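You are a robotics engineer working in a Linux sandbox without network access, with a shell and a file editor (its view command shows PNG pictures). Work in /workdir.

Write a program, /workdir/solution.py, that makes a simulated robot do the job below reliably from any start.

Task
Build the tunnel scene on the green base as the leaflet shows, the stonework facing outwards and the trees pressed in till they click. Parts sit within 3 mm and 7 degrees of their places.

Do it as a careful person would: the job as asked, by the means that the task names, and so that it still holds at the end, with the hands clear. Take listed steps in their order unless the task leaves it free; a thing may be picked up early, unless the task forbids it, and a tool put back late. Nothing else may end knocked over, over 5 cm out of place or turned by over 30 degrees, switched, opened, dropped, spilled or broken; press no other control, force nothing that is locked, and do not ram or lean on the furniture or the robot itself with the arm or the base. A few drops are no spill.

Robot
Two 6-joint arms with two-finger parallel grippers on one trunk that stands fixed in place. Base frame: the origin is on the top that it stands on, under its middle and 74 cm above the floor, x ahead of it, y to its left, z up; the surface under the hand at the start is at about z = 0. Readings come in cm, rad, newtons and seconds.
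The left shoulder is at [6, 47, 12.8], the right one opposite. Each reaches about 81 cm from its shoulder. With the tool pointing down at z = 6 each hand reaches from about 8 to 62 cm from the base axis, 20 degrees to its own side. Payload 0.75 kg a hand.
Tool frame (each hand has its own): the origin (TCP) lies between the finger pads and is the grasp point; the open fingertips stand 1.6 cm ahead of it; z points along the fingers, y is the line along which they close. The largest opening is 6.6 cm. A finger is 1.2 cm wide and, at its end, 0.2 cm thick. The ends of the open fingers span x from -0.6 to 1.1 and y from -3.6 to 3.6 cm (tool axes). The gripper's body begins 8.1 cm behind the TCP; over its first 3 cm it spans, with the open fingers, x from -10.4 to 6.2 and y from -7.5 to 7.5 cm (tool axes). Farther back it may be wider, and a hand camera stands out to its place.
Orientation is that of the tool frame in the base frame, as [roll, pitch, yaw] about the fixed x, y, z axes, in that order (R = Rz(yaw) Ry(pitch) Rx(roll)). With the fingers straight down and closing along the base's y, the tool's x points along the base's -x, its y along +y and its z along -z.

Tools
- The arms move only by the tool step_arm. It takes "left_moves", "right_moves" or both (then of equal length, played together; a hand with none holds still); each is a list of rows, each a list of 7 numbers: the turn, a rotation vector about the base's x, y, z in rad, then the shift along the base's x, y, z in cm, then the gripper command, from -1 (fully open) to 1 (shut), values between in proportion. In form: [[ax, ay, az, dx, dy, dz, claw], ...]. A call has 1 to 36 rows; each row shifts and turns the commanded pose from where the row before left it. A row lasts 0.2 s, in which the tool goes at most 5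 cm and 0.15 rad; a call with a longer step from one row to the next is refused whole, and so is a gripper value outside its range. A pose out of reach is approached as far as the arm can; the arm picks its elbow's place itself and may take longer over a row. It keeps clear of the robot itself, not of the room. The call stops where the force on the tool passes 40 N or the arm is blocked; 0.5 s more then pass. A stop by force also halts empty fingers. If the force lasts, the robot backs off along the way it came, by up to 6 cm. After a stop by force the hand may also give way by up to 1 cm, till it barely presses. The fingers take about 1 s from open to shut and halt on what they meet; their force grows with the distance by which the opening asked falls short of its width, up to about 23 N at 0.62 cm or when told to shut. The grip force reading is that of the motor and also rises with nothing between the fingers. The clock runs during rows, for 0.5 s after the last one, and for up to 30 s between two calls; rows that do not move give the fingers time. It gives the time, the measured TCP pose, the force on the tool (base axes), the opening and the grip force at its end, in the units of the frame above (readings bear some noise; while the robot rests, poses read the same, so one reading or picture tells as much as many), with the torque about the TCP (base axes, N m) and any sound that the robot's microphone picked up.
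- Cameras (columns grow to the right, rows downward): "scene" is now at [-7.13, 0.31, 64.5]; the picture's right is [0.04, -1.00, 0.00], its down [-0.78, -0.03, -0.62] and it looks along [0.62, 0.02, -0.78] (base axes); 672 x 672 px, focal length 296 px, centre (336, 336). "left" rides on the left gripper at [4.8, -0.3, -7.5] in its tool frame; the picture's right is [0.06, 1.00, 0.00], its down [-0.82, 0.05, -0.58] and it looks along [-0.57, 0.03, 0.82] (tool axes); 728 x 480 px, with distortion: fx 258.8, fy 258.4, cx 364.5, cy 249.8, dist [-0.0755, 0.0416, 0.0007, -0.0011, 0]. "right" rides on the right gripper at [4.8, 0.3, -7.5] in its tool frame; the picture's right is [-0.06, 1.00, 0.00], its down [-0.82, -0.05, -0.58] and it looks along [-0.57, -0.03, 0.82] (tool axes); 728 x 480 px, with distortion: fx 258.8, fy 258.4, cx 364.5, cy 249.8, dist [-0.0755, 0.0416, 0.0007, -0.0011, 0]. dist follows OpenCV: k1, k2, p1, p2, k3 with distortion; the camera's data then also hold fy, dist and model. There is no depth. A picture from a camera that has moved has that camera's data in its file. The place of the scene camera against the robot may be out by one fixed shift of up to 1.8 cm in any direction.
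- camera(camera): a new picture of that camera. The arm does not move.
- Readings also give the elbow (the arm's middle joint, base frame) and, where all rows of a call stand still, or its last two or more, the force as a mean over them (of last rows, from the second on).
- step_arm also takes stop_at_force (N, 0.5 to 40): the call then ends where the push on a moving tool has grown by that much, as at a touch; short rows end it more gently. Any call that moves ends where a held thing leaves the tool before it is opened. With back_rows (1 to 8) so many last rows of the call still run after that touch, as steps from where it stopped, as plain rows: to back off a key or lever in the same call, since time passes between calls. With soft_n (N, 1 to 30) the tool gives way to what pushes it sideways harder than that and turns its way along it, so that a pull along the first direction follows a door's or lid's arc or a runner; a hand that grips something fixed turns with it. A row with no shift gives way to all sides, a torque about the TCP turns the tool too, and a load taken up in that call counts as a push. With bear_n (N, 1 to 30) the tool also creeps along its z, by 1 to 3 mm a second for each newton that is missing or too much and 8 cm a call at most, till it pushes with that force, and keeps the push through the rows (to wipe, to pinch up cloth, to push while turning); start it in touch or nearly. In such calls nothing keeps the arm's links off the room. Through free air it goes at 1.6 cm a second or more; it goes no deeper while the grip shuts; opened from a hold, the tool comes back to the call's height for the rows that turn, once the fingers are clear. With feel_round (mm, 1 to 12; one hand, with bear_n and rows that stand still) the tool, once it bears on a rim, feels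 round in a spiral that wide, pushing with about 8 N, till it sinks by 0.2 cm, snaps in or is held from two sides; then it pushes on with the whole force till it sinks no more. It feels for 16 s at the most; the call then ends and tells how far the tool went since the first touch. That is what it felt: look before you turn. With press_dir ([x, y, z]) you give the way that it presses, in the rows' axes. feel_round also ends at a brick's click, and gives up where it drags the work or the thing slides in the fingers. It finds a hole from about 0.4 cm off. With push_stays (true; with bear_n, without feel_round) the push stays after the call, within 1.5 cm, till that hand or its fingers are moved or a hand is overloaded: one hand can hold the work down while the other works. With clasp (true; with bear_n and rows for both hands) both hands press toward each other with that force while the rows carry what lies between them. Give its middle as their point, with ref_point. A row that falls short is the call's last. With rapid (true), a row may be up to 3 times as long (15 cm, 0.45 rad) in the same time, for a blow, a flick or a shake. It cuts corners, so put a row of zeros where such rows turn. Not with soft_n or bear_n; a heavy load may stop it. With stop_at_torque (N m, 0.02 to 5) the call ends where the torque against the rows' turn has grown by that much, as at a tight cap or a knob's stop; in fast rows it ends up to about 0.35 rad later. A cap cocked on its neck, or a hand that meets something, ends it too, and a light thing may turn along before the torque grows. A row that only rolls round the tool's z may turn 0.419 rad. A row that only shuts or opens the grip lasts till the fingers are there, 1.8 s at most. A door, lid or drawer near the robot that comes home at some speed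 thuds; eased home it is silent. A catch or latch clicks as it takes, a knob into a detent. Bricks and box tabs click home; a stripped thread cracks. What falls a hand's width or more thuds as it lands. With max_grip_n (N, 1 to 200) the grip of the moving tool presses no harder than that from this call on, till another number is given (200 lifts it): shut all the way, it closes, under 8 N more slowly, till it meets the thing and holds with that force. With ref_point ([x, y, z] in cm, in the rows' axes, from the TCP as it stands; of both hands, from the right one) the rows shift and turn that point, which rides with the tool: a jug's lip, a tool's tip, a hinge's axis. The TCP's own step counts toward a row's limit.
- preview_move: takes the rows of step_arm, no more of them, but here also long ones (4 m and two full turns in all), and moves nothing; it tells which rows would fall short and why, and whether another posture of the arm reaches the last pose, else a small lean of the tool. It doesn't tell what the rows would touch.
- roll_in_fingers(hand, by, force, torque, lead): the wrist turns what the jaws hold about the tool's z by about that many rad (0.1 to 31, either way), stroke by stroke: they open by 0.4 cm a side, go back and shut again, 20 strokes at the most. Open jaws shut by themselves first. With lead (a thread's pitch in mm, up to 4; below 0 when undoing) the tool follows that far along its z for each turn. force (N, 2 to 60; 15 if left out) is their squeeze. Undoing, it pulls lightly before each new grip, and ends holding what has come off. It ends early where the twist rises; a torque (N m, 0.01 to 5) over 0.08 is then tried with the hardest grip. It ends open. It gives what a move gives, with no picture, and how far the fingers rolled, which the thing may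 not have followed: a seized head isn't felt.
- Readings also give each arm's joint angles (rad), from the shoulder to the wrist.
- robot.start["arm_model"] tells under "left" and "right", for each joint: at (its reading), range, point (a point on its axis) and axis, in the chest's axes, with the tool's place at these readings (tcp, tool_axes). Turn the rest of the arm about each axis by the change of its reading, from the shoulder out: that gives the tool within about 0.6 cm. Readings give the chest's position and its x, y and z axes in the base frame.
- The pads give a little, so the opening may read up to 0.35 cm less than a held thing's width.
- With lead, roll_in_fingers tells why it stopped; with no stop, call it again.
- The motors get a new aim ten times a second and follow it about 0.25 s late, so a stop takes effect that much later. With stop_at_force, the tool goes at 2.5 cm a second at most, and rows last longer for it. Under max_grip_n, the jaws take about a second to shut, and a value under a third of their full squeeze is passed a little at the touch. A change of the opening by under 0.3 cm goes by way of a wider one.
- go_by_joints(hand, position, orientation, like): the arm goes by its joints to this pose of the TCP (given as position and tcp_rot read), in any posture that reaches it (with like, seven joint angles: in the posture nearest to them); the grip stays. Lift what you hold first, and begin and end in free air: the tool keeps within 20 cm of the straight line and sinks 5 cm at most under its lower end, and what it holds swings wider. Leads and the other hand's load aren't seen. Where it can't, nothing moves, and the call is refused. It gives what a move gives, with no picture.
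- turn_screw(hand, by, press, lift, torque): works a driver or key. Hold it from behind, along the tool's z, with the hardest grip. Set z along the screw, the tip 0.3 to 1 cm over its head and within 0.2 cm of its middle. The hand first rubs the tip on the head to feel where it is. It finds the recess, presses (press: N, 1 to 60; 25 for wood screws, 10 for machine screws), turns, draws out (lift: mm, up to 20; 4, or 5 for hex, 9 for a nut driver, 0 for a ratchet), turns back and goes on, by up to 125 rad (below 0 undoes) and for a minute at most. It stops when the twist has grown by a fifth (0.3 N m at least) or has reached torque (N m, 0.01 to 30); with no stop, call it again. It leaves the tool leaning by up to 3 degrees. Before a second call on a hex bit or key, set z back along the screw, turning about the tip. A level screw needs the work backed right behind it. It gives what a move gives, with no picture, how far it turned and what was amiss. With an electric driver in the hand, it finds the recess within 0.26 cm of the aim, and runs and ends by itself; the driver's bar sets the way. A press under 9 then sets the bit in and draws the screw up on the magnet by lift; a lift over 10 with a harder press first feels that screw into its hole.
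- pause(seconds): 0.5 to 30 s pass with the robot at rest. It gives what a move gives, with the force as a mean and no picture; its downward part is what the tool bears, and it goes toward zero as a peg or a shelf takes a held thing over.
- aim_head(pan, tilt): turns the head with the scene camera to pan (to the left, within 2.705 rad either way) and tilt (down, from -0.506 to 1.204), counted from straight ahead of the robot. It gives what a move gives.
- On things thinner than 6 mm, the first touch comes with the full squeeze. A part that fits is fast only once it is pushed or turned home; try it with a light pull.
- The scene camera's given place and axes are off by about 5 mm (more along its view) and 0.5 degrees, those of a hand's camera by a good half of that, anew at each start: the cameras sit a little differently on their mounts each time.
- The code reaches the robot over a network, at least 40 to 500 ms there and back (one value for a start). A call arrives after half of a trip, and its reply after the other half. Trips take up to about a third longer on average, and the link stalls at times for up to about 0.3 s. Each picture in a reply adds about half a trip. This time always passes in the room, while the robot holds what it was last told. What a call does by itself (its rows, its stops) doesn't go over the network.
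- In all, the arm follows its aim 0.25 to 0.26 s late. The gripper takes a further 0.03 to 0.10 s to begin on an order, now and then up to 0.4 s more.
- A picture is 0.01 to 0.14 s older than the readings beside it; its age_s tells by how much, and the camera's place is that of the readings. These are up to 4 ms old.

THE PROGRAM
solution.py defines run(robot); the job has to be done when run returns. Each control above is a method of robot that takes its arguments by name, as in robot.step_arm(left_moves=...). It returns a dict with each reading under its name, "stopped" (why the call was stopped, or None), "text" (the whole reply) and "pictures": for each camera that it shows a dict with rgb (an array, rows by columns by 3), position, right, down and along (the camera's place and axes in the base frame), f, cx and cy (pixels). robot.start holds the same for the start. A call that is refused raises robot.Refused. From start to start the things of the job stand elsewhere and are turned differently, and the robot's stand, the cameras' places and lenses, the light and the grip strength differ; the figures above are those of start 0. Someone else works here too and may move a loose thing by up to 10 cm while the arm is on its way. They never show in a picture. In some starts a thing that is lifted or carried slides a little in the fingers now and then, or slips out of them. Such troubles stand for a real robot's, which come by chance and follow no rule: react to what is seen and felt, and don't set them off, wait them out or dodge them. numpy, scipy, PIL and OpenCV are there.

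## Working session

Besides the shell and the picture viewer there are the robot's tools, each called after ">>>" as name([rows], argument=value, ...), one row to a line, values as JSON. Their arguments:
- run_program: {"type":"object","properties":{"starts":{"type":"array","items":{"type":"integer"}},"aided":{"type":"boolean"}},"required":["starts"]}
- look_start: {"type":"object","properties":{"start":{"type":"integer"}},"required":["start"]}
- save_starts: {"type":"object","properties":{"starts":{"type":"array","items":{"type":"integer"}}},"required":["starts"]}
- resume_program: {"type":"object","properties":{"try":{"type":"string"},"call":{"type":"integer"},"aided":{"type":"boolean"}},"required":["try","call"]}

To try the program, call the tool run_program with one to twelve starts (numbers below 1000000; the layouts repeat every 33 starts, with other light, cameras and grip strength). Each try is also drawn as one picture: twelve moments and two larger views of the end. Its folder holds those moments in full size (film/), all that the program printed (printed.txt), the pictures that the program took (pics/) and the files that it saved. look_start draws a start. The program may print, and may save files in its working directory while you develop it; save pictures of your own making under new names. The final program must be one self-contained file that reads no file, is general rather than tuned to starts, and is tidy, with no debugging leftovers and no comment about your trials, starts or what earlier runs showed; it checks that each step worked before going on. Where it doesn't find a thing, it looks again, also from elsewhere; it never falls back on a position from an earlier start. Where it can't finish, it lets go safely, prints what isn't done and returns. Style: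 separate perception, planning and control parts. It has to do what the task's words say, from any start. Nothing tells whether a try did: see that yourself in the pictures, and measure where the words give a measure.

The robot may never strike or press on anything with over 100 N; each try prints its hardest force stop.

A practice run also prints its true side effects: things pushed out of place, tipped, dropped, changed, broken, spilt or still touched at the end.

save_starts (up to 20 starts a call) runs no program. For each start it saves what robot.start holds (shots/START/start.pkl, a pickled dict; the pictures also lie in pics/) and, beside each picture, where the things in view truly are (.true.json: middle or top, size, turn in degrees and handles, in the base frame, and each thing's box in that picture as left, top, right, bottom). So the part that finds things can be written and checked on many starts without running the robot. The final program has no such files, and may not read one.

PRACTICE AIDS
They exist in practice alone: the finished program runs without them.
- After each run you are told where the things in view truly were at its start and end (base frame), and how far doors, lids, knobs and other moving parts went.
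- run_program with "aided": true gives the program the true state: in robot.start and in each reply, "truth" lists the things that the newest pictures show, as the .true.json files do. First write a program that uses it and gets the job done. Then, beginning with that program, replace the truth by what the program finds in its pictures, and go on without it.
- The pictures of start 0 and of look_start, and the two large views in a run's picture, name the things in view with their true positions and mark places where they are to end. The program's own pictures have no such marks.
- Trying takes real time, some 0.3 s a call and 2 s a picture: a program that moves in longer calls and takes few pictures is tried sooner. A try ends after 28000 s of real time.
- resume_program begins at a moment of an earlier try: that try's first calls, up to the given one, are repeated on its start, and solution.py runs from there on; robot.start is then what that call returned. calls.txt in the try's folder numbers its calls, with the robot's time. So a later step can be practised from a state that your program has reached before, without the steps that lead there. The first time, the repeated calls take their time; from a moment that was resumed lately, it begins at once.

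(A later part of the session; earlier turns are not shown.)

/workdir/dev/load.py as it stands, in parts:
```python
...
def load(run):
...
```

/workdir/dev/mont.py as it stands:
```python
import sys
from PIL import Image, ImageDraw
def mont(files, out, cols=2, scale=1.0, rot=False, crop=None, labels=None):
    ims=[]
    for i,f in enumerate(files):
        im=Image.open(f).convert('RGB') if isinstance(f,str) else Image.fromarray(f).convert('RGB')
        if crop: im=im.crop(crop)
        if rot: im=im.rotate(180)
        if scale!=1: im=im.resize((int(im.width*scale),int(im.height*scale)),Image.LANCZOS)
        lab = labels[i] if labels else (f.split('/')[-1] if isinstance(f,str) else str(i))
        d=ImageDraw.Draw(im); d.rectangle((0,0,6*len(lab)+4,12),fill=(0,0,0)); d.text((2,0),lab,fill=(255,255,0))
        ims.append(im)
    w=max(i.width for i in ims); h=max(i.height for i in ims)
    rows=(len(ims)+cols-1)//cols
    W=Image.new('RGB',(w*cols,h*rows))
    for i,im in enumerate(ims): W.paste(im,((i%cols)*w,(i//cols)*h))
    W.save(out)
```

```bash
cd /workdir && cat src/c_body.py src/d_perception.py
```

```text
# ======================================================================================
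# The robot's body
# ======================================================================================

HANDS = ("left", "right")
SHOULDER = {"left": pose((6, 47, 12.8)), "right": pose((6, -47, 12.8))}
CAMERA_MOUNT = {"left": pose((4.75, -0.29, -7.515), turn((-0.4900, -0.4616, 1.4595))),
                "right": pose((4.75, 0.29, -7.515), turn((-0.4690, -0.4978, 1.5744)))}
ELBOW, FOREARM, WRIST_TO_TCP = np.array([5.955, 0, 30.005]), 30.0, 19.976
JOINT_LOW = np.array([-2.9, -1.5, 0.36, -2.6, 0.3, -2.98])
JOINT_HIGH = np.array([2.9, 1.17, 2.95, 2.6, 2.15, 2.98])
WIDE_OPEN = 6.6
PAD_X, FINGERTIP = 0.32, 1.63


def spin(axis, angles):
    """Rotation matrices about a fixed unit axis, one for each angle."""
    angles, K = np.asarray(angles)[..., None, None], skew(axis)
    return np.eye(3) + np.sin(angles) * K + (1 - np.cos(angles)) * (K @ K)


def link_poses(q):
    """Upper arm, forearm and tool as seen from the shoulder, for one set of joint angles or many."""
    upper = spin(Z, q[..., 0]) @ spin(Y, q[..., 1])
    fore = upper @ spin(Y, q[..., 2]) @ spin(Z, q[..., 3])
    tool = fore @ spin(Y, q[..., 4]) @ spin(Z, q[..., 5])
    elbow = upper @ ELBOW
    tcp = elbow + FOREARM * fore[..., 2] + WRIST_TO_TCP * tool[..., 2]
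    return pose(0 * elbow, upper), pose(elbow, fore), pose(tcp, tool)


def tool_pose(q):
    return link_poses(q)[2]


def joint_angles(T):
    """Joint angles for tool poses as seen from the shoulder; out of reach gives a straight arm."""
    wrist = T[..., :3, 3] - WRIST_TO_TCP * T[..., :3, 2]
    upper, crook = np.linalg.norm(ELBOW), np.arctan2(ELBOW[0], ELBOW[2])
    bend = np.arccos(np.clip(((wrist ** 2).sum(-1) - upper ** 2 - FOREARM ** 2) / (2 * upper * FOREARM), -1, 1))
    waist = np.arctan2(wrist[..., 1], wrist[..., 0])
    shoulder = (np.arctan2(np.hypot(wrist[..., 0], wrist[..., 1]), wrist[..., 2]) - crook
                - np.arctan2(FOREARM * np.sin(bend), upper + FOREARM * np.cos(bend)))
    M = spin(Y, -shoulder - bend - crook) @ spin(Z, -waist) @ T[..., :3, :3]
    return np.stack([waist, shoulder, bend + crook, np.arctan2(M[..., 1, 2], M[..., 0, 2]),
                     np.arccos(np.clip(M[..., 2, 2], -1, 1)), np.arctan2(M[..., 2, 1], -M[..., 2, 0])], -1)


def within_limits(q):
    return ((q > JOINT_LOW) & (q < JOINT_HIGH)).all(-1)


def finger_shape(side):
    """A finger of the shut gripper, in tool axes."""
    blade = np.vstack([box((-0.18, 0.825), (0, 0.182), (FINGERTIP, FINGERTIP))[::2],
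                       box((-2.093, 2.165), (0.464, 2.479), (-4.5, -4.5))[::2]])
    bulge = [(1.818 + 1.039 * np.cos(a), -5.216 + 1.039 * np.sin(a)) for a in np.radians([-80, -40, 0, 20, 40, 60])]
    root = prism(bulge + [(1.965, -4.5), (-2.093, -4.5), (-2.3, -5.6), (-2.0, -6.3)], 1, 0.972) + 1.436 * Y
    slide = box((-2.6, 1.6), (0.4, 2.6), (-8, -6.2))
    return Shape([(ROBOT, corners * (1, side, 1)) for corners in (blade, root, slide)])


FINGERS = {side: finger_shape(side) for side in SIDES}
PALM = Shape([(ROBOT, box((-2.9, 1.6), 7.5, (-10.2, -6.6))), (ROBOT, box((1, 6.4), 1.3, (-9.8, -7.0))),
              (ROBOT, prism([(-2.5, -10.5), (-8.6, -8.0), (-12.3, -12), (-12.3, -13.5), (-8, -15), (-2.5, -15)], 1, 2.4)),
              (ROBOT, box((-4.2, 3.2), 2.8, (-16, -8))), (ROBOT, lathe([(4.6, -23.5), (4.6, -15)], sides=8))],
             spacing=1.0)
UPPER_ARM_SHAPE = Shape([(ROBOT, box(3, 3, (0, 33))), (ROBOT, box(3.5, 5.8, (-4, 8))),
                         (ROBOT, box((-3, 9.5), 5.2, (26, 33.5)))], spacing=2.0)
FOREARM_SHAPE = Shape([(ROBOT, lathe([(5.5, -3), (5.5, 5), (3.6, 9)], sides=8)),
                       (ROBOT, lathe([(3.8, 5), (3.8, 32)], sides=8))], spacing=2.0)
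FOOT = Shape([(ROBOT, lathe([(11.05, -12.8), (11.05, -11.8)], sides=8) @ turn(np.pi / 8 * Z)),
              (ROBOT, lathe([(7.0, -12), (6.8, -5.0)])), (ROBOT, lathe([(5.5, -5), (5.5, 2.5)])),
              (ROBOT, box((-20, 0), 5.5, (-12.8, -7.2)))], spacing=1.0)
MAST = Shape([(ROBOT, lathe([(4.9, 0), (4.9, 6.5), (3.2, 13)])), (ROBOT, lathe([(1.7, 13), (1.7, 62)], sides=8))],
             spacing=1.0)


def hand_solids(T, opening):
    """The hand at one tool pose or many, as (shape, pose) pairs: two fingers, then the palm."""
    return [(FINGERS[side], T @ pose(side * opening / 2 * Y)) for side in SIDES] + [(PALM, T)]


def arm_solids(footing, q, opening):
    upper, fore, tool = (footing @ T for T in link_poses(q))
    return hand_solids(tool, opening) + [(FOREARM_SHAPE, fore), (UPPER_ARM_SHAPE, upper)]


# ======================================================================================
# Perception: pictures and edge fitting
# ======================================================================================
# A tint is (log red/green, log blue/green, log brightness), counted from the colour of the mat.
# For each material: its mean tint, the spread of the tint, and how the hues drift with brightness.

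TINTS = {
    WOOD: ((0.18, -0.235, -0.15), (0.040, 0.040, 0.33), (-0.14, 0.11)),
    MAT: ((0.00, 0.00, -0.08), (0.016, 0.018, 0.33), (0.00, 0.01)),
    GRASS: ((-0.025, -0.50, -0.43), (0.036, 0.036, 0.18), (0.08, 0.10)),
    STONE: ((0.11, -0.07, -0.65), (0.032, 0.036, 0.42), (-0.05, 0.10)),
    TURF: ((0.085, -0.27, -0.85), (0.025, 0.038, 0.33), (-0.01, 0.05)),
    LEAF: ((-0.205, -0.72, -1.09), (0.052, 0.085, 0.30), (-0.08, 0.22)),
    BARK: ((0.215, -0.15, -1.10), (0.035, 0.042, 0.33), (-0.08, 0.09)),
    BRICK: ((0.32, -0.20, -1.30), (0.070, 0.055, 0.35), (-0.05, 0.08)),
    SLATE: ((0.035, 0.055, -0.80), (0.022, 0.030, 0.27), (-0.05, 0.08)),
    ROBOT: ((0.10, -0.08, -1.52), (0.050, 0.075, 0.45), (-0.03, 0.02)),
    PAPER: ((0.05, -0.03, 0.00), (0.040, 0.050, 0.40), (0.00, 0.00)),
}
TINT_MEAN, TINT_SPREAD, TINT_DRIFT = (np.array(column, np.float32) for column in zip(*TINTS.values()))
PLAIN_WHITE = np.array([0.0, -0.04, 5.15], np.float32)


def tint_misfit(tints, material):
    """Squared distance of tints from a material's, in units of its spread."""
    off = tints - TINT_MEAN[material]
    off[..., :2] -= off[..., 2:] * TINT_DRIFT[material]
    return (off / TINT_SPREAD[material]) ** 2 @ np.ones(3, np.float32)


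class Picture:
    """One picture with its lens, its place in the world, and the robot's parts that may be in view."""

    def __init__(self, name, data):
        self.name = name
        self.light = cv2.GaussianBlur((data["rgb"].astype(np.float32) + 8) ** 2, (0, 0), 0.6)
        self.size = np.array(self.light.shape[1::-1])
        self.focal = np.array([data["f"], data.get("fy", data["f"])], float)
        self.centre = np.array([data["cx"], data["cy"]]) - 0.5
        self.distortion = np.array(data.get("dist", np.zeros(5)), float)
        self.reported = pose(data["position"], turn(rotvec(np.column_stack([data[k] for k in ("right", "down", "along")]))))
        self.pose, self.white, self.robot_solids = self.reported, PLAIN_WHITE, []

    @property
    def eye(self):
        return self.pose[:3, 3]

    def project(self, points):
        local = (points - self.eye) @ self.pose[:3, :3]
        x, y = np.clip(local[:, :2] / np.maximum(local[:, 2:], 1e-3), -9, 9).T
        k1, k2, p1, p2, k3 = self.distortion
        r = x * x + y * y
        gain = 1 + r * (k1 + r * (k2 + r * k3))
        bent = [x * gain + 2 * p1 * x * y + p2 * (r + 2 * x * x), y * gain + p1 * (r + 2 * y * y) + 2 * p2 * x * y]
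        return np.column_stack(bent) * self.focal + self.centre

    def frames(self, pixels, border=3):
        return ((pixels > border) & (pixels < self.size - 1 - border)).all(-1)

    def sample(self, pixels):
        """The light at a two-dimensional array of pixel positions."""
        return cv2.remap(self.light, pixels.astype(np.float32), None, cv2.INTER_LINEAR, borderMode=cv2.BORDER_REPLICATE)

    def tints(self, light):
        return np.log(light) @ np.float32([[3, 0, 1], [-3, -3, 1], [0, 3, 1]]) / 6 - self.white

    def sees(self, points, solids):
        """Which points lie in the picture with nothing before them."""
        rays = points - self.eye
        hit = cast(solids + self.robot_solids, self.eye, rays)[0]
        return self.frames(self.project(points)) & ((1 - hit) * np.linalg.norm(rays, axis=1) < 0.15)

    def outline(self, shape, T, solids):
        """The edge points of a shape that should show, and on which side of each its material lies.

        The side is 1 for the left, -1 for the right, and 0 for both, as at a crease.
        """
        eye = apply(inverse(T), self.eye)
        toward = eye - shape.points
        left, right = (toward * shape.left).sum(1) > 0, (toward * shape.right).sum(1) > 0
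        side = left.astype(int) - (right & ~shape.marked)
        index = np.flatnonzero((side != 0) | (left & shape.sharp))
        index = index[self.frames(self.project(apply(T, shape.points[index])))]
        depth = np.linalg.norm(toward[index], axis=1)
        rays = -toward[index] @ T[:3, :3].T
        clear = (1 - shape.cast(eye, -toward[index])[0]) * depth < 0.05
        clear &= (1 - cast(solids, self.eye, rays)[0]) * depth < 0.12
        beside = unit(np.cross(rays, shape.tangents[index] @ T[:3, :3].T)) * depth[:, None] * 4 / self.focal[0]
        robot = [solid for solid in self.robot_solids if ROBOT not in shape.materials]
        clear &= (cast(robot, self.eye, np.vstack([rays + beside, rays - beside]))[0] > 1).reshape(2, -1).all(0)
        return index[clear], side[index[clear]]

    def match_edges(self, shape, T, index, side, reach):
        """Searches across each edge point, `reach` pixels either way, for the edge in the picture.

        Gives the pixels found, the edge normals, how good each find is, and each point's share of the outline.
        """
        points = apply(T, shape.points[index])
        pixels = self.project(points)
        along = (self.project(points + 0.01 * shape.tangents[index] @ T[:3, :3].T) - pixels) * 100
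        share = np.minimum(np.linalg.norm(along, axis=1) * shape.lengths[index] / 4, 1)
        along = unit(along)
        outward = along @ [[0, 1], [-1, 0]] * np.where(side < 0, -1, 1)[:, None]
        step = 0.5 if reach <= 6 else 1.0
        flank = round(2 / step)
        offsets = step * np.arange(-round(reach / step) - flank, round(reach / step) + flank + 1)
        lines = pixels[:, None] + offsets[:, None] * outward[:, None]
        light = sum(self.sample(lines + k * along[:, None]) for k in (-1.4, 0, 1.4)) / 3
        slope = np.linalg.norm(np.gradient(light, step, axis=1), axis=2)
        tints = self.tints(light)
        likeness = 1 / (1 + tint_misfit(tints, shape.material[index, None]) / 12) ** 2
        inner, outer = likeness[:, :-2 * flank], likeness[:, 2 * flank:]
        before, here, after = (slope[:, flank + k:len(offsets) - flank + k] for k in (-1, 0, 1))
        contrast = np.linalg.norm((tints[:, :-2 * flank] - tints[:, 2 * flank:]) * (2.5, 2.0, 1.0), axis=2)
        crispness = here / light[:, flank:-flank].mean(2)
        fitting = np.where(side[:, None] == 0, 0.15 + 0.6 * np.minimum(inner, outer),
                           0.1 + 0.3 * inner + 0.9 * np.sqrt(np.maximum(inner - outer, 0)))
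        quality = (np.clip(contrast / 0.25 - 0.15, 0, 1) * crispness / (crispness + 0.15) * fitting
                   * ((here >= before) & (here > after)))
        offsets = offsets[flank:-flank]
        best = np.arange(len(index)), (quality * np.exp(-(offsets / reach) ** 2)).argmax(1)
        curve = np.minimum(before[best] - 2 * here[best] + after[best], -1e-6)
        offset = offsets[best[1]] + step * np.clip(0.5 * (before[best] - after[best]) / curve, -1, 1)
        return pixels + offset[:, None] * outward, outward, np.minimum(2 * quality[best], 1), share


class Fit:
    """The pose at which a shape's edges lie best on those in some pictures.

    It starts at `start` and is drawn toward `expected`, whose covariance is `spread`. Afterwards `spread` is
    the covariance of the result, `extent` tells how much outline was in view and `agreement` which share of
    it was found.
    """

    def __init__(self, shape, pictures, solids, expected, spread, reaches, start=None):
        self.pose = expected if start is None else start
        stiffness = np.linalg.inv(spread)
        self.spread, self.agreement, self.extent = spread, 0.0, 0.0
        outlined = None
        for reach in reaches:
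            if outlined is None or np.abs(gap(self.pose, outlined) * np.repeat([1, shape.radius], 3)).max() > 0.12:
                outlined = self.pose
                outlines = [(picture, *picture.outline(shape, self.pose, solids)) for picture in pictures]
            matches = [(picture, shape.points[index], *picture.match_edges(shape, self.pose, index, side, reach))
                       for picture, index, side in outlines if len(index)]
            for tolerance in np.maximum(reach * np.array([1.0, 0.6, 0.4]), 1.0):
                self._improve(matches, expected, stiffness, tolerance)

    def _improve(self, matches, expected, stiffness, tolerance):
        """One step of robust least squares."""
        H, g = stiffness.copy(), stiffness @ gap(expected, self.pose)
        agreeing = self.extent = 0.0
        for picture, points, found, normals, quality, share in matches:
            points = apply(self.pose, points)
            across = (picture.project((points + 1e-3 * np.eye(4, 3, -1)[:, None]).reshape(-1, 3)).reshape(4, -1, 2)
                      * normals).sum(2)
            by_shift = (across[1:] - across[0]).T * 1e3
            J = np.hstack([by_shift, np.cross(points - self.pose[:3, 3], by_shift)])
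            miss = (found * normals).sum(1) - across[0]
            weight = quality * share / (1 + (miss / tolerance) ** 2) ** 2 / tolerance ** 2
            H += J.T @ (J * weight[:, None])
            g += J.T @ (weight * miss)
            agreeing += (np.minimum(2 * quality, 1) * share * np.exp(-(miss / 1.3) ** 2)).sum()
            self.extent += share.sum()
        self.spread = np.linalg.inv(H)
        self.pose = nudged(self.pose, self.spread @ g)
        self.agreement = agreeing / max(self.extent, 1)


def spread_of(shift, twist):
    """A pose covariance from standard deviations, each one number or one for each axis."""
    return np.diag(np.concatenate([np.ones(3) * shift, np.ones(3) * twist]) ** 2)


# ======================================================================================
# Perception: where the robot and its cameras truly are
# ======================================================================================

def grid(xs, ys, z):
    return np.stack(np.broadcast_arrays(xs[None, :], ys[:, None], z), -1)


def on_marked_top(shape, points):
    """Which points, in the shape's own axes, lie on the material that its marks bound."""
    inside = np.zeros(len(points), bool)
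    for _, corners in shape.marks:
        sides = np.cross(corners - np.roll(corners, 1, 0), Z)
        heights = points @ sides.T - (corners * sides).sum(1)
        inside ^= (heights > 0).all(1) | (heights < 0).all(1)
    return inside & (abs(points[:, 2] - shape.marks[0][1][0, 2]) < 0.02)


def spot_base(picture, expected, reach, swing):
    """Looks for the pattern of the base's top in a plan view around the expected pose; gives (pose, likeness)."""
    cell = 0.25
    xs, ys = np.arange(-66, 67) * cell, np.arange(-50, 51) * cell
    pattern = on_marked_top(BASE, grid(xs, ys, 0.0).reshape(-1, 3)).reshape(len(ys), -1).astype(np.float32) * 2 - 1
    pattern = cv2.GaussianBlur(pattern, (0, 0), 1.2)
    extra = round(reach / cell)
    span = np.arange(-72 - extra, 73 + extra) * cell
    points = apply(expected, grid(span, span, 0.0).reshape(-1, 3))
    tints = picture.tints(picture.sample(picture.project(points).reshape(len(span), -1, 2)))
    green = np.clip((-tints[..., 1] - 1.2 * tints[..., 0] - 0.3) / 0.12, -1, 1)
    green = (green * picture.sees(points, []).reshape(green.shape)).astype(np.float32)
    middle, best = (len(span) - 1) / 2, (expected, -1.0)
    for yaw in np.arange(-swing, swing + 1e-6, 2 * DEG):
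        upright = cv2.warpAffine(green, cv2.getRotationMatrix2D((middle, middle), yaw / DEG, 1), green.shape)
        _, score, _, corner = cv2.minMaxLoc(cv2.matchTemplate(upright, pattern, cv2.TM_CCORR) / abs(pattern).sum())
        if score > best[1]:
            best = expected @ flat_pose(0, 0, 0, yaw) @ flat_pose(span[corner[0]] - xs[0], span[corner[1]] - ys[0]), score
    return best


class Calibration:
    """A Gaussian belief about the arms' joint errors and footings, the cameras' mounts and the base's place.

    Each arm also has a drift: a small further joint error that holds only near the present posture.
    """

    DRIFT = 0.0012
    FIRST = {"left": 0, "right": 24, "scene": 48, "base": 54}

    def __init__(self, stand):
        """`stand` is a rough pose of the robot's frame in the world."""
        self.stand = stand
        arm = ([0.025, 0.012, 0.015, 0.05, 0.05, 0.05] + [self.DRIFT] * 6
               + [1.6, 1.6, 0.2, 0.006, 0.006, 0.001] + [0.25] * 3 + [0.004] * 3)
        self.state = np.zeros(60)
        self.spread = np.diag(np.square(2 * arm + [1.2] * 3 + [0.012] * 3 + [0.3, 0.3, 0.005, 0.0003, 0.0003, 0.015]))
        self.postures = {}

    def _values(self, name, group, state):
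        first = self.FIRST[name] + 6 * group
        return (self.state if state is None else state)[..., first:first + 6]

    def joint_errors(self, hand, state=None):
        return self._values(hand, 0, state) + self._values(hand, 1, state)

    def footing(self, hand, state=None):
        return nudged(self.stand @ SHOULDER[hand], self._values(hand, 2, state))

    def base(self, state=None):
        return nudged(np.eye(4), self._values("base", 0, state))

    def tool(self, hand, q, state=None):
        """The true tool pose at the given joint readings."""
        return self.footing(hand, state) @ tool_pose(q + self.joint_errors(hand, state))

    def readings(self, hand, T):
        """The joint readings at which the tool truly has the given pose."""
        q = joint_angles(inverse(self.footing(hand)) @ T) - self.joint_errors(hand)
        return (q + np.pi) % (2 * np.pi) - np.pi

    def camera(self, picture, state=None):
        if picture.name == "scene":
            return nudged(self.stand @ picture.reported, self._values("scene", 0, state))
        mount = nudged(CAMERA_MOUNT[picture.name], self._values(picture.name, 3, state))
        return self.tool(picture.name, self.postures[picture.name], state) @ mount

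    def note_posture(self, picture):
        """Takes the joint readings from a hand camera's reported place; the drift fades with the way gone."""
        hand = picture.name
        q = joint_angles(inverse(SHOULDER[hand]) @ picture.reported @ inverse(CAMERA_MOUNT[hand]))
        keep = np.ones(60)
        self._values(hand, 1, keep)[:] = np.exp(-np.linalg.norm(q - self.postures.get(hand, q)) - 0.02)
        self.state *= keep
        self.spread = self.spread * np.outer(keep, keep) + np.diag((1 - keep ** 2) * self.DRIFT ** 2)
        self.postures[hand] = q

    def loosen_base(self, shift):
        """Allows for the base having been pushed by about so much."""
        self.spread[54:, 54:] += spread_of((shift, shift, 0), (0, 0, shift / 12))

    def _apparent(self, picture, body):
        """Where a body seems to be from the picture's present place, and how that depends on the state."""
        states = self.state + 1e-5 * np.eye(61, 60, -1)
        poses = picture.pose @ inverse(self.camera(picture, states)) @ body(states)
        return poses[0], gap(poses[1:], poses[0]).T * 1e5

    def doubt(self, picture, body, points):
        """By how many pixels points of a body may lie off their expected places."""
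        T, J = self._apparent(picture, body)
        sizes, axes = np.linalg.eigh(J @ self.spread @ J.T)
        pixels = picture.project(apply(T, points))
        moved = picture.project(apply(nudged(T, (axes * np.sqrt(abs(sizes))).T), points).reshape(-1, 3))
        off = np.sqrt(((moved.reshape(6, -1, 2) - pixels) ** 2).sum((0, 2)))[picture.frames(pixels)]
        return np.median(off) if len(off) else 0.0

    def observe(self, picture, shape, body, solids, reaches, slack, start=None, least=0.6):
        """Fits a shape whose pose is body(state) and, if its edges agree, learns from the fit.

        `slack` is how far, in cm, a fit may err as a whole.
        """
        expected, J = self._apparent(picture, body)
        loose = spread_of(slack, slack / 15)
        before = J @ self.spread @ J.T + loose
        fit = Fit(shape, [picture], solids, expected, before, reaches, start)
        if fit.agreement > least and fit.extent > 15:
            prior = self.state.copy()
            for _ in range(3):
                T, J = self._apparent(picture, body)
                total = J @ self.spread @ J.T + loose
                gain = self.spread @ J.T @ np.linalg.inv(total)
                self.state = prior + gain @ (gap(fit.pose, T) + J @ (self.state - prior))
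            after = np.linalg.inv(np.linalg.inv(fit.spread) - np.linalg.inv(before) + np.linalg.inv(total))
            self.spread = self.spread - gain @ (total - after) @ gain.T
            self.spread = (self.spread + self.spread.T) / 2
            picture.pose = self.camera(picture)
        return fit
```

```bash
cd /workdir && cat src/g_control.py dev/e5.py dev/mk.sh dev/dv.py dev/load.py
```

```text
# ======================================================================================
# Control: moving the soft arms
# ======================================================================================

class Setback(Exception):
    """A step has not gone as planned; the job looks again and plans anew."""


class Link:
    """The connection to the robot, with its newest readings."""

    def __init__(self, robot):
        self.robot, self.readings = robot, robot.start
        self.log = [("start", {}, {k: v for k, v in robot.start.items() if k != "pictures"})]  # DEV

    def step(self, hand, rows):
        self.readings = self.robot.step_arm(**{hand + "_moves": rows})
        self.log.append(("step_arm", {hand + "_moves": rows}, dict(self.readings)))  # DEV
        return self.readings

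    def picture(self, name):
        reply = self.robot.camera(camera=name)
        self.log.append(("camera", {"camera": name}, {**reply, "pictures": {name: {k: v for k, v in reply["pictures"][name].items() if k != "rgb"}}}))  # DEV
        return Picture(name, reply["pictures"][name])


class Arm:
    """One arm. Its motors' aims are set so as to make up for gravity and for friction in the joints."""

    FRICTION = np.array([0.0046, 0.0110, 0.0092, 0.0026, 0.0028, 0.0056])
    ROWS_PER_CALL = 36

    def __init__(self, link, hand):
        self.link, self.hand = link, hand
        self.grip = -1.0
        self.reading_error = np.zeros(6)
        self.command = tool_pose(self.q + self.sag(self.q))
        self.heard = ""

    @property
    def q(self):
        readings = self.link.readings
        T = pose(readings[self.hand + "_position"], Rotation.from_euler("xyz", readings[self.hand + "_tcp_rot"]).as_matrix())
        return joint_angles(inverse(SHOULDER[self.hand]) @ T) - self.reading_error

    @property
    def opening(self):
        return self.link.readings[self.hand + "_opening"]

    @staticmethod
    def sag(q):
        """How far each motor has to aim past a joint angle to hold it against gravity."""
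        upper, fore, tool = link_poses(q)
        outward = np.cross(upper[..., :3, 1], Z)
        hand = tool[..., :3, 2] - 0.1 * tool[..., :3, 0]
        levers = [np.vecdot(v, outward) for v in (fore[..., :3, 3] / FOREARM, fore[..., :3, 2], hand)]
        twists = [np.vecdot(np.cross(Z, hand), axis) for axis in (fore[..., :3, 2], fore[..., :3, 1], tool[..., :3, 2])]
        return -1e-3 * np.stack([0 * levers[0], 18.5 * levers[0] + 8.3 * levers[1] + 1.6 * levers[2],
                                 10.1 * levers[1] + 0.8 * levers[2], 10.9 * twists[0], 6.7 * twists[1], 9.8 * twists[2]], -1)

    def _send(self, poses):
        """Leads the commanded pose through the given ones, a row each."""
        steps = gap(poses, np.concatenate([self.command[None], poses[:-1]]))
        splits = np.ceil(np.maximum(np.linalg.norm(steps[:, :3], axis=1) / 4.95,
                                    np.linalg.norm(steps[:, 3:], axis=1) / 0.149) + 1e-9).astype(int)
        steps = np.repeat(steps / splits[:, None], splits, axis=0)
        rows = np.column_stack([steps[:, 3:], steps[:, :3], np.full(len(steps), self.grip)]).tolist()
        self.command = poses[-1]
        for first in range(0, len(rows), self.ROWS_PER_CALL):
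            reply = self.link.step(self.hand, rows[first:first + self.ROWS_PER_CALL])
            self.heard += reply["text"]
            if reply["stopped"]:
                self.command = tool_pose(self.q + self.sag(self.q))
                raise Setback(f"the {self.hand} arm was stopped: {reply['stopped']}")

    def follow(self, path, pace=4.5):
        """Goes through a list of joint readings at about `pace` cm a row, and comes to rest unstrained."""
        path = np.vstack([self.q, path])
        fine = np.vstack([np.linspace(a, b, int(abs(b - a).max() / 0.02) + 1, endpoint=False)
                          for a, b in zip(path, path[1:])] + [path[-1:]])
        steps = gap(tool_pose(fine[1:]), tool_pose(fine[:-1]))
        effort = np.cumsum([0, *np.maximum(np.linalg.norm(steps[:, :3], axis=1),
                                           np.linalg.norm(steps[:, 3:], axis=1) * 33) / pace + 1e-9])
        count = 1 if effort[-1] < 0.4 else int(effort[-1] + 2)
        speeds = np.minimum(1, 0.5 * np.minimum(np.arange(1, count + 1), np.arange(count, 0, -1)))
        marks = np.cumsum(speeds) / speeds.sum() * effort[-1]
        wanted = np.column_stack([np.interp(marks, effort, joint) for joint in fine.T])
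        lean, aims = np.zeros(6), []
        for before, q in zip([path[0], *wanted], wanted):
            lean = np.clip(lean + (q - before) / 0.0006, -1, 1)
            aims.append(q + self.sag(q) + lean * self.FRICTION)
        self._send(tool_pose(np.array(aims + [aims[-1]] * 2 + [wanted[-1] + self.sag(wanted[-1])])))
        self.link.log[-1][2]["follow"] = (self.hand, path[0], wanted[-1], lean, self.q)  # DEV

        self.grip = float(np.clip(1 - 2 * opening / WIDE_OPEN, -1, 1))
        self._send(np.array([self.command] * 2))

    def trim(self, calibration, goal, point, height_slack=0.15):
        """Brings a point of the tool frame to where it is at the goal pose; gives the miss that is left, in cm.

        The three big joints move in jerks, so small misses are taken out by a slight lean of the wrist.
        """
        slack = np.array([0.02, 0.02, height_slack, 0.012, 0.012, 0.004])
        wanted = goal @ pose(point)
        for attempt in range(7):
            q = self.q
            poses = calibration.tool(self.hand, q + 1e-5 * np.eye(7, 6, -1)) @ pose(point)
            miss, J = gap(wanted, poses[0]), gap(poses[1:], poses[0]).T * 1e5 / slack[:, None]
            self.link.log[-1][2].setdefault("trim", []).append((attempt, miss))  # DEV
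            if (abs(miss) < slack * (2.0 + 0.3 * attempt)).all() or attempt == 6:
                return np.linalg.norm(miss[:2])
            options = []
            for big in np.ndindex(2, 2, 2):
                used = np.array([*big, 1, 1, 1])
                step = np.linalg.lstsq(np.vstack([J * used, np.eye(6) * 10]), [*miss / slack, *[0] * 6], rcond=None)[0]
                options.append((((J @ step - miss / slack) ** 2).sum() + (1.0 + 0.5 * attempt) * sum(big), step))
            self.follow([q + min(options, key=lambda option: option[0])[1]], pace=1.5)

import pickle
np.set_printoptions(precision=2,suppress=True,linewidth=190)
JAWS=Shape([(ROBOT,c+s*3.3*Y) for s in SIDES for c in (FINGERS[s].corners[:8],FINGERS[s].corners[8:28])],spacing=0.2); JAWS.sharp[:]=False
def down(az,tilt=0): return turn(az*DEG*Z)@turn(-tilt*DEG*Y)@np.diag([-1.,1,-1])   # az: direction in which the camera looks
CZ={'track':0.5,'portal':3.0,'left-hand':1.5,'right-hand':1.5,'hill':4.0,'slope':2.75,'hut':1.35,'tree':2.7}
def run(robot):
    link=Link(robot); A={h:Arm(link,h) for h in HANDS}
    try: main(robot,link,A)
    finally: pickle.dump(link.log,open('log.pkl','wb'))
def main(robot,link,A):
    p=Picture('scene',robot.start['pictures']['scene']); p.robot_solids=[x for h in HANDS for x in arm_solids(SHOULDER[h],A[h].q,6.6)]
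    B,sc=spot_base(p,flat_pose(34,0,3.3,-90*DEG),22,30*DEG)
    cal=Calibration(inverse(B)); p.pose=cal.camera(p); p.robot_solids=[(a,inverse(B)@b) for a,b in p.robot_solids]
    cal.observe(p,BASE,cal.base,[],(6,3,2),0.01); cal.observe(p,BOARD,lambda x:np.eye(4),[(BASE,cal.base())],(6,3,2),0.03,least=0.4)
    n={h:0 for h in HANDS}
    def look(h,tag=None):
        p=link.picture(h); link.log[-1][2]['tag']=tag; cal.note_posture(p); p.pose=cal.camera(p); n[h]+=1
        A[h].reading_error+=A[h].q-cal.postures[h]
        if n[h]<3: cal.observe(p,JAWS,lambda x:cal.tool(h,cal.postures[h],x),[],(40,20,10,5,2),0.02,least=0.4)
        p.robot_solids=[x for g in HANDS for x in arm_solids(cal.footing(g),A[g].q+cal.joint_errors(g),A[g].opening) if x[0] is not PALM or g!=h]
        db=cal.doubt(p,cal.base,BASE.points[::20]); B2=spot_base(p,cal.base(),10,10*DEG)[0] if db>8 else None
        g=cal.observe(p,BASE,cal.base,[],[r for r in (14,8,5,3,2) if r<5*db+3.1],0.01,B2,least=0.4)
        cal.observe(p,BOARD,lambda x:np.eye(4),[(BASE,cal.base())],(3,2),0.03,least=0.4)
        link.log[-1][2]['cal']=(p.pose,{g:cal.tool(g,A[g].q) for g in HANDS},cal.base())
    tool=lambda h:cal.tool(h,A[h].q)
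    def line(h,T0,T1): return cal.readings(h,nudged(T0,np.linspace(0,1,8)[1:,None]*gap(T1,T0)))
    def go(h,T,z=16):
        T0=tool(h); U0=shifted(T0,Z*max(0,z-T0[2,3])); U1=shifted(T,Z*max(0,z-T[2,3]))
        A[h].follow(np.vstack([line(h,T0,U0),cal.readings(h,U1),line(h,U1,T)]))
    home={h:inverse(B)@pose((25,40*s,26),down(0)) for h,s in zip(HANDS,SIDES)}
    for h in HANDS: go(h,home[h])
    for h,s in zip(HANDS,SIDES):
        for pos,az,ti in (((-10*s,0,16),90-90*s,0),((-4*s,-6,11),90,-10),((-2*s,-2,10),90-180*s,15),((-8*s,-3,9),90-90*s,25)):
            go(h,pose(pos,down(az,ti)),9); look(h,'cal')
        go(h,home[h])
    def truth():
        link.picture('scene'); tr=link.log[-1][2]['truth']; out={}
        for t in tr:
            for k in CZ:
                if k in t['name']: out.setdefault(k,[]).append((W@flat_pose(*t['centre'][:2],t['centre'][2]-CZ[k],t['yaw']*DEG),t['tilt']))
        return out
    b=[t for t in robot.start['truth'] if 'base' in t['name']][0]; W=inverse(flat_pose(*b['centre'][:2],3.3,-90*DEG))
    def near(k,xy): return min(truth()[k],key=lambda t:np.linalg.norm(t[0][:2,3]-xy))
    def best(h,P,G,S):
        c=[G,G@pose((2*PAD_X,0,0),turn(np.pi*Z))]
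        return min(c,key=lambda g:max(abs(cal.readings(h,P@g)[5]),abs(cal.readings(h,S@g)[5])))
    def grasp(x,y,tip,az): return pose((x,y,tip),down(az))@pose((-PAD_X,0,-FINGERTIP))
    def do(h,k,xy,G,S,op,zc,hover,press=0.1):
        o=HANDS[h=='left']; s=1 if o=='left' else -1
        P,ti=near(k,xy)
        if ti>3: return
        if k=='tree': P=pose(P[:3,3])
        G=best(h,P,G,S); a=A[h]; a.heard=''
        go(h,shifted(P@G,4*Z)); look(h,(k,'pre')); P2,_=near(k,xy)
        if np.linalg.norm(gap(P2,P)[:3])>0.2: print('MOVED',k,gap(P2,P)); P=pose(P2[:3,3]) if k=='tree' else P2; go(h,shifted(P@G,4*Z))
        a.set_grip(op); a.follow(line(h,tool(h),shifted(P@G,2.5*Z))); a.trim(cal,shifted(P@G,2.5*Z),Z)
        a.follow(line(h,tool(h),P@G),1.5); m=a.trim(cal,P@G,Z,0.08); a.set_grip(0); w=a.opening; G1=inverse(P)@tool(h); look(h,(k,'shut'))
        a.follow(line(h,tool(h),shifted(tool(h),3*Z)),1.5); look(h,(k,'lifted'))
        pt=inverse(G1)[:3,3]; go(h,shifted(S@G1,Z*hover[0]),zc)
        go(o,pose(S[:3,3]*[1,1,0]+[-15*s,-2,10],down(90-90*s,35)))
        for z in hover:
            a.follow(line(h,tool(h),shifted(S@G1,Z*z)),1.5); m2=a.trim(cal,shifted(S@G1,Z*z),pt)
        look(h,(k,'hover')); look(o,(k,'watch')); w2=a.opening
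        try: Q,ti=near(k,S[:2,3]); e1=gap(Q,tool(h)@inverse(G1))[[0,1,2,5]]*[1,1,1,57]
        except KeyError: e1=None
        a.follow(line(h,tool(h),shifted(tool(h),Z*(S[2,3]-press-(tool(h)@inverse(G1))[2,3]))),0.5); e2=gap(tool(h)@inverse(G1),S)[:3]; F=link.readings[h+'_contact_force']; look(o,(k,'in'))
        if k=='tree':
            for i in range(6):
                if 'click' in a.heard: break
                a._send(np.array([shifted(a.command,-0.5*Z)]*2)); print('   push',gap(tool(h)@inverse(G1),S)[:3],link.readings[h+'_contact_force'],a.opening)
            print(link.readings['text'][-200:] if 'click' in link.readings['text'] else '')
            a.follow([a.q])
        a.set_grip(min(6.6,w+0.8)); a.follow(line(h,tool(h),shifted(tool(h),4*Z)),1.5); a.set_grip(6.6); look(h,(k,'after')); look(o,(k,'after2')); go(o,home[o]); Q,ti2=near(k,S[:2,3])
        print(k,'w',w,w2,'inhand',e1,ti,'down',e2,F,'end',gap(Q,S)[[0,1,2,5]]*[1,1,1,57],ti2,'click' in a.heard,'t',link.readings['t'])
    def safe(h,*a,**k):
        try: do(h,*a,**k)
        except Setback as e:
            print('SETBACK',a[0],link.readings['text'][:300]); A[h].set_grip(6.6)
            for g in HANDS: go(g,home[g])
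    safe('left','track',(0,-16),grasp(0,0,-0.15,0),flat_pose(-7.45,0,-0.3),6.6,8,[1.0],-0.55); go('left',home['left'])
    safe('right','track',(24,-16),grasp(0,0,0.25,0),flat_pose(7.45,0,-0.3),6.6,11,[1.0],-0.1); go('right',home['right'])
    safe('left','portal',(-24.5,3.9),grasp(0,0,5.5,0),flat_pose(3.4,0,0,90*DEG),2.2,15,[1.3])
    safe('left','portal',(-24.5,8.9),grasp(0,0,5.5,0),flat_pose(-3.4,0,0,-90*DEG),2.2,15,[1.3])
    safe('left','left-hand',(-28.5,-6.1),grasp(0.5,0,1.3,0),flat_pose(-3.4,-7.58,0,90*DEG),2.2,11,[7.5,4,1.3])
    safe('left','right-hand',(-20.5,-6.1),grasp(-0.5,0,1.3,0),flat_pose(3.4,-7.58,0,-90*DEG),2.2,11,[7.5,4,1.3]); go('left',home['left'])
    safe('right','hill',(20,0),grasp(0,0,7.3,90),flat_pose(0,0),6.6,19,[8,5,3,1.3])
    safe('right','slope',(20,-10),grasp(0,-0.2,3.9,90),flat_pose(0,-7.7),4.5,17,[5,3,1.3])
    safe('right','hut',(20,-10),grasp(0,0,1.0,90),flat_pose(10.5,-6.2,-0.3),4.8,13,[1.0]); go('right',home['right'])
    safe('left','tree',(-30,-20),grasp(0,0,3.2,0),flat_pose(-10.5,-7),5,16,[1.3])
    safe('left','tree',(-50,0),grasp(0,0,2.6,0),flat_pose(-11.5,7.5),5,16,[1.3]); go('left',home['left'])
#!/bin/sh
# builds dev/sol.py (with DEV lines) from src
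cd /workdir && cat src/*.py > dev/sol.py
"""offline helpers on top of the built solution"""
import sys,pickle,glob,json,time; sys.path[:0]=['/workdir/dev']
from sol import *
from mont import mont
from PIL import Image
np.set_printoptions(precision=3,suppress=True,linewidth=190)
def img(p,gam=0.8): return np.clip(255*(np.maximum(np.sqrt(p.light)-8,0)/255)**gam,0,255).astype(np.uint8)
def show(p,items=(),c=None,r=6,n=330,scale=1.0,solids=None,gam=0.8):
    items=list(items)
    if c is None:
        o=cv2.resize(img(p,gam),None,fx=scale,fy=scale,interpolation=cv2.INTER_AREA); f=lambda P:(p.project(P)+0.5)*scale-0.5
    else:
        c=np.array(c,float); z=unit(c-p.eye); x=unit(np.cross(z,Z+1e-3*Y)); y=np.cross(z,x); g=np.linspace(-r,r,n); G=c+g[None,:,None]*x+g[:,None,None]*y
        o=cv2.remap(img(p,gam),p.project(G.reshape(-1,3)).reshape(n,n,2).astype(np.float32),None,cv2.INTER_CUBIC)
        def f(P): Q=P-p.eye; Q=Q*(np.linalg.norm(c-p.eye)/(Q@z))[:,None]; return (np.c_[Q@x,Q@y]+r)/(2*r)*(n-1)
    for k,(sh,T) in enumerate(items):
        i,_=p.outline(sh,T,items[:k]+items[k+1:] if solids is None else solids)
        for u in np.clip(f(apply(T,sh.points[i])),-99,9999): cv2.circle(o,tuple(np.round(u*16).astype(int).tolist()),8,(255,0,255),-1,cv2.LINE_AA,4)
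    return o
import pickle, glob, json, numpy as np
from PIL import Image
def load(run):
    L=pickle.load(open(f'{run}/log.pkl','rb'))
    files=sorted(glob.glob(f'{run}/pics/*.png'),key=lambda f:int(f.split('/')[-1].split('_')[0]))[3:]
    out=[];last=None;i=0
    for n,k,d in L:
        if 'left_position' in d: last=d
        if n=='camera':
            c=k['camera']; f=files[i]; i+=1; assert c in f
            out.append(dict(file=f,cam=c,pic=d['pictures'][c],state=last,tag=d.get('tag'),truth=d.get('truth')))
    return L,out
def rgb(s): return np.array(Image.open(s['file']).convert('RGB'))
```

```bash
cd /workdir && cat dev/t17.py; cat > dev/t17.py <<'E'
from dv import *
for run in ('runs/007_start2','runs/007_start22','runs/007_start13'):
    L=pickle.load(open(run+'/log.pkl','rb'))
    b=[t for t in L[0][2]['truth'] if 'base' in t['name']][0]
    last={}; tag=None
    print(run,b['centre'])
    for i,(n,k,d) in enumerate(L):
        if d.get('tag'): tag=d['tag']
        for t in d.get('truth',[]):
            if 'portal' in t['name'] or 'base' in t['name']:
                key=t['name']; v=(tuple(t['centre']),t['yaw'],t['tilt'])
                if v not in last.setdefault(key,set()):
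                    last[key].add(v)
                    if 'base' in key or (abs(t['centre'][1]-b['centre'][1])<6 and t['centre'][2]<6.8): print('  ',i,tag,key,v)
E
cd dev && python -c "
import os; os.chdir('..'); import sys; sys.path.insert(0,'dev'); exec(open('dev/t17.py').read())" | head -70
```

```text
from dv import *
import re,collections
for run in ('runs/007_start2','runs/007_start22','runs/007_start13'):
    L=pickle.load(open(run+'/log.pkl','rb')); print(run); last=None; tag=None
    for i,(n,k,d) in enumerate(L[1:]):
        if n=='step_arm':
            extra=[l for l in d['text'].split('\n') if not re.match(r'(t:|left_|right_|chest|head pan)',l)]
            if extra: print('  ',i,d['t'],tag,extra,d['stopped'],[k for k in d if not re.match(r'(t$|left_|right_|chest|head pan|text|stopped|pictures|truth|follow|trim)',k)])
        elif d.get('tag'): tag=d['tag']
        elif 'scene' in d['pictures']:
            s=[(t['centre'],t['tilt']) for t in d['truth'] if 'portal' in t['name']]
            if s!=last: print('      ',tag,s); last=s
runs/007_start2 [29.1, 4.5, 2.2]
   0 None scenic base ((29.1, 4.5, 2.2), -90.0, 0)
   114 ('portal', 'in') painted portal ((29.1, 0.9, 6.3), 0.0, 3)
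   144 ('portal', 'watch') painted portal ((29.1, 8.0, 6.3), -180.0, 1)
   146 ('portal', 'in') painted portal ((29.1, 7.9, 6.3), -180.0, 0)
   269 ('hill', 'lifted') painted portal ((29.1, 1.1, 6.3), 0.0, 0)
   272 ('hill', 'lifted') painted portal ((29.4, 1.5, 6.6), -1.0, 7)
   273 ('hill', 'lifted') painted portal ((29.3, 1.5, 6.5), 0.0, 7)
   274 ('hill', 'lifted') painted portal ((29.4, 1.6, 6.6), -1.0, 10)
   275 ('hill', 'lifted') painted portal ((29.4, 1.6, 6.6), 0.0, 9)
   276 ('hill', 'lifted') painted portal ((29.3, 1.5, 6.5), 0.0, 8)
   277 ('hill', 'lifted') painted portal ((29.4, 1.6, 6.6), 0.0, 10)
   278 ('hill', 'lifted') painted portal ((29.2, 1.7, 6.3), 0.0, 11)
   279 ('hill', 'lifted') painted portal ((29.3, 2.2, 6.3), 0.0, 19)
   280 ('hill', 'lifted') painted portal ((29.1, 8.2, 6.3), -180.0, 4)
   280 ('hill', 'lifted') painted portal ((29.3, 2.3, 6.3), -1.0, 20)
   281 ('hill', 'lifted') painted portal ((29.1, 8.2, 6.3), 180.0, 4)
   281 ('hill', 'lifted') painted portal ((29.3, 2.3, 6.4), -1.0, 20)
   282 ('hill', 'lifted') painted portal ((29.3, 2.2, 6.4), -1.0, 19)
   283 ('hill', 'lifted') painted portal ((29.1, 8.2, 6.3), 180.0, 5)
   283 ('hill', 'lifted') painted portal ((29.4, 2.2, 6.4), -1.0, 19)
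   284 ('hill', 'lifted') painted portal ((29.4, 2.2, 6.5), -1.0, 18)
   285 ('hill', 'lifted') painted portal ((29.1, 8.4, 6.3), 180.0, 8)
   285 ('hill', 'lifted') painted portal ((29.4, 1.7, 6.6), -1.0, 11)
   286 ('hill', 'lifted') painted portal ((29.5, 2.0, 6.5), -1.0, 14)
   287 ('hill', 'lifted') painted portal ((29.1, 8.4, 6.3), 180.0, 9)
   287 ('hill', 'lifted') painted portal ((29.4, 1.8, 6.6), -1.0, 13)
   288 ('hill', 'lifted') painted portal ((29.1, 0.6, 6.3), 0.0, 8)
runs/007_start22 [29.1, 4.5, 2.2]
   0 None scenic base ((29.1, 4.5, 2.2), -90.0, 0)
   123 ('portal', 'watch') painted portal ((29.1, 1.2, 6.3), 0.0, 1)
   124 ('portal', 'in') painted portal ((29.1, 1.1, 6.3), 0.0, 1)
   125 ('portal', 'in') painted portal ((29.1, 1.1, 6.3), 0.0, 0)
   166 ('portal', 'in') painted portal ((29.1, 7.9, 6.3), -180.0, 0)
   244 ('right-hand', 'lifted') painted portal ((29.1, 0.8, 6.3), 0.0, 5)
   245 ('right-hand', 'lifted') painted portal ((29.1, 0.6, 6.3), 0.0, 8)
   252 ('right-hand', 'lifted') painted portal ((29.1, 0.5, 6.3), 0.0, 10)
   253 ('right-hand', 'lifted') painted portal ((29.1, 0.4, 6.3), 0.0, 11)
   254 ('right-hand', 'lifted') painted portal ((29.1, 0.4, 6.3), 0.0, 12)
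   261 ('right-hand', 'watch') painted portal ((29.1, 0.2, 6.3), 0.0, 15)
   263 ('right-hand', 'in') painted portal ((29.1, 0.5, 6.3), 0.0, 9)
   264 ('right-hand', 'in') painted portal ((29.1, 0.6, 6.3), 0.0, 9)
runs/007_start13 [29.1, 4.5, 2.2]
   0 None scenic base ((29.1, 4.5, 2.2), -90.0, 0)
   127 ('portal', 'watch') painted portal ((29.1, 1.2, 6.3), 0.0, 0)
   129 ('portal', 'in') painted portal ((29.1, 1.0, 6.3), 0.0, 3)
   130 ('portal', 'in') painted portal ((29.1, 1.1, 6.3), 0.0, 0)
   158 ('portal', 'watch') painted portal ((29.1, 7.9, 6.3), -180.0, 0)
   160 ('portal', 'in') painted portal ((29.1, 8.0, 6.3), -180.0, 0)
   290 ('hill', 'lifted') painted portal ((29.1, 1.2, 6.3), 0.0, 1)
   291 ('hill', 'lifted') painted portal ((29.1, 1.5, 6.3), 0.0, 7)
   293 ('hill', 'lifted') painted portal ((29.1, 1.5, 6.3), 0.0, 6)
   297 ('hill', 'lifted') painted portal ((29.1, 1.9, 6.2), 0.0, 13)
   298 ('hill', 'lifted') painted portal ((29.1, 1.8, 6.2), 0.0, 12)
   302 ('hill', 'lifted') painted portal ((29.1, 1.8, 6.2), 0.0, 13)
   304 ('hill', 'lifted') painted portal ((29.1, 8.4, 6.3), -180.0, 8)
   304 ('hill', 'lifted') painted portal ((29.1, 0.6, 6.3), 0.0, 8)
   413 ('tree', 'in') painted portal ((29.1, 8.4, 6.3), 180.0, 8)
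```

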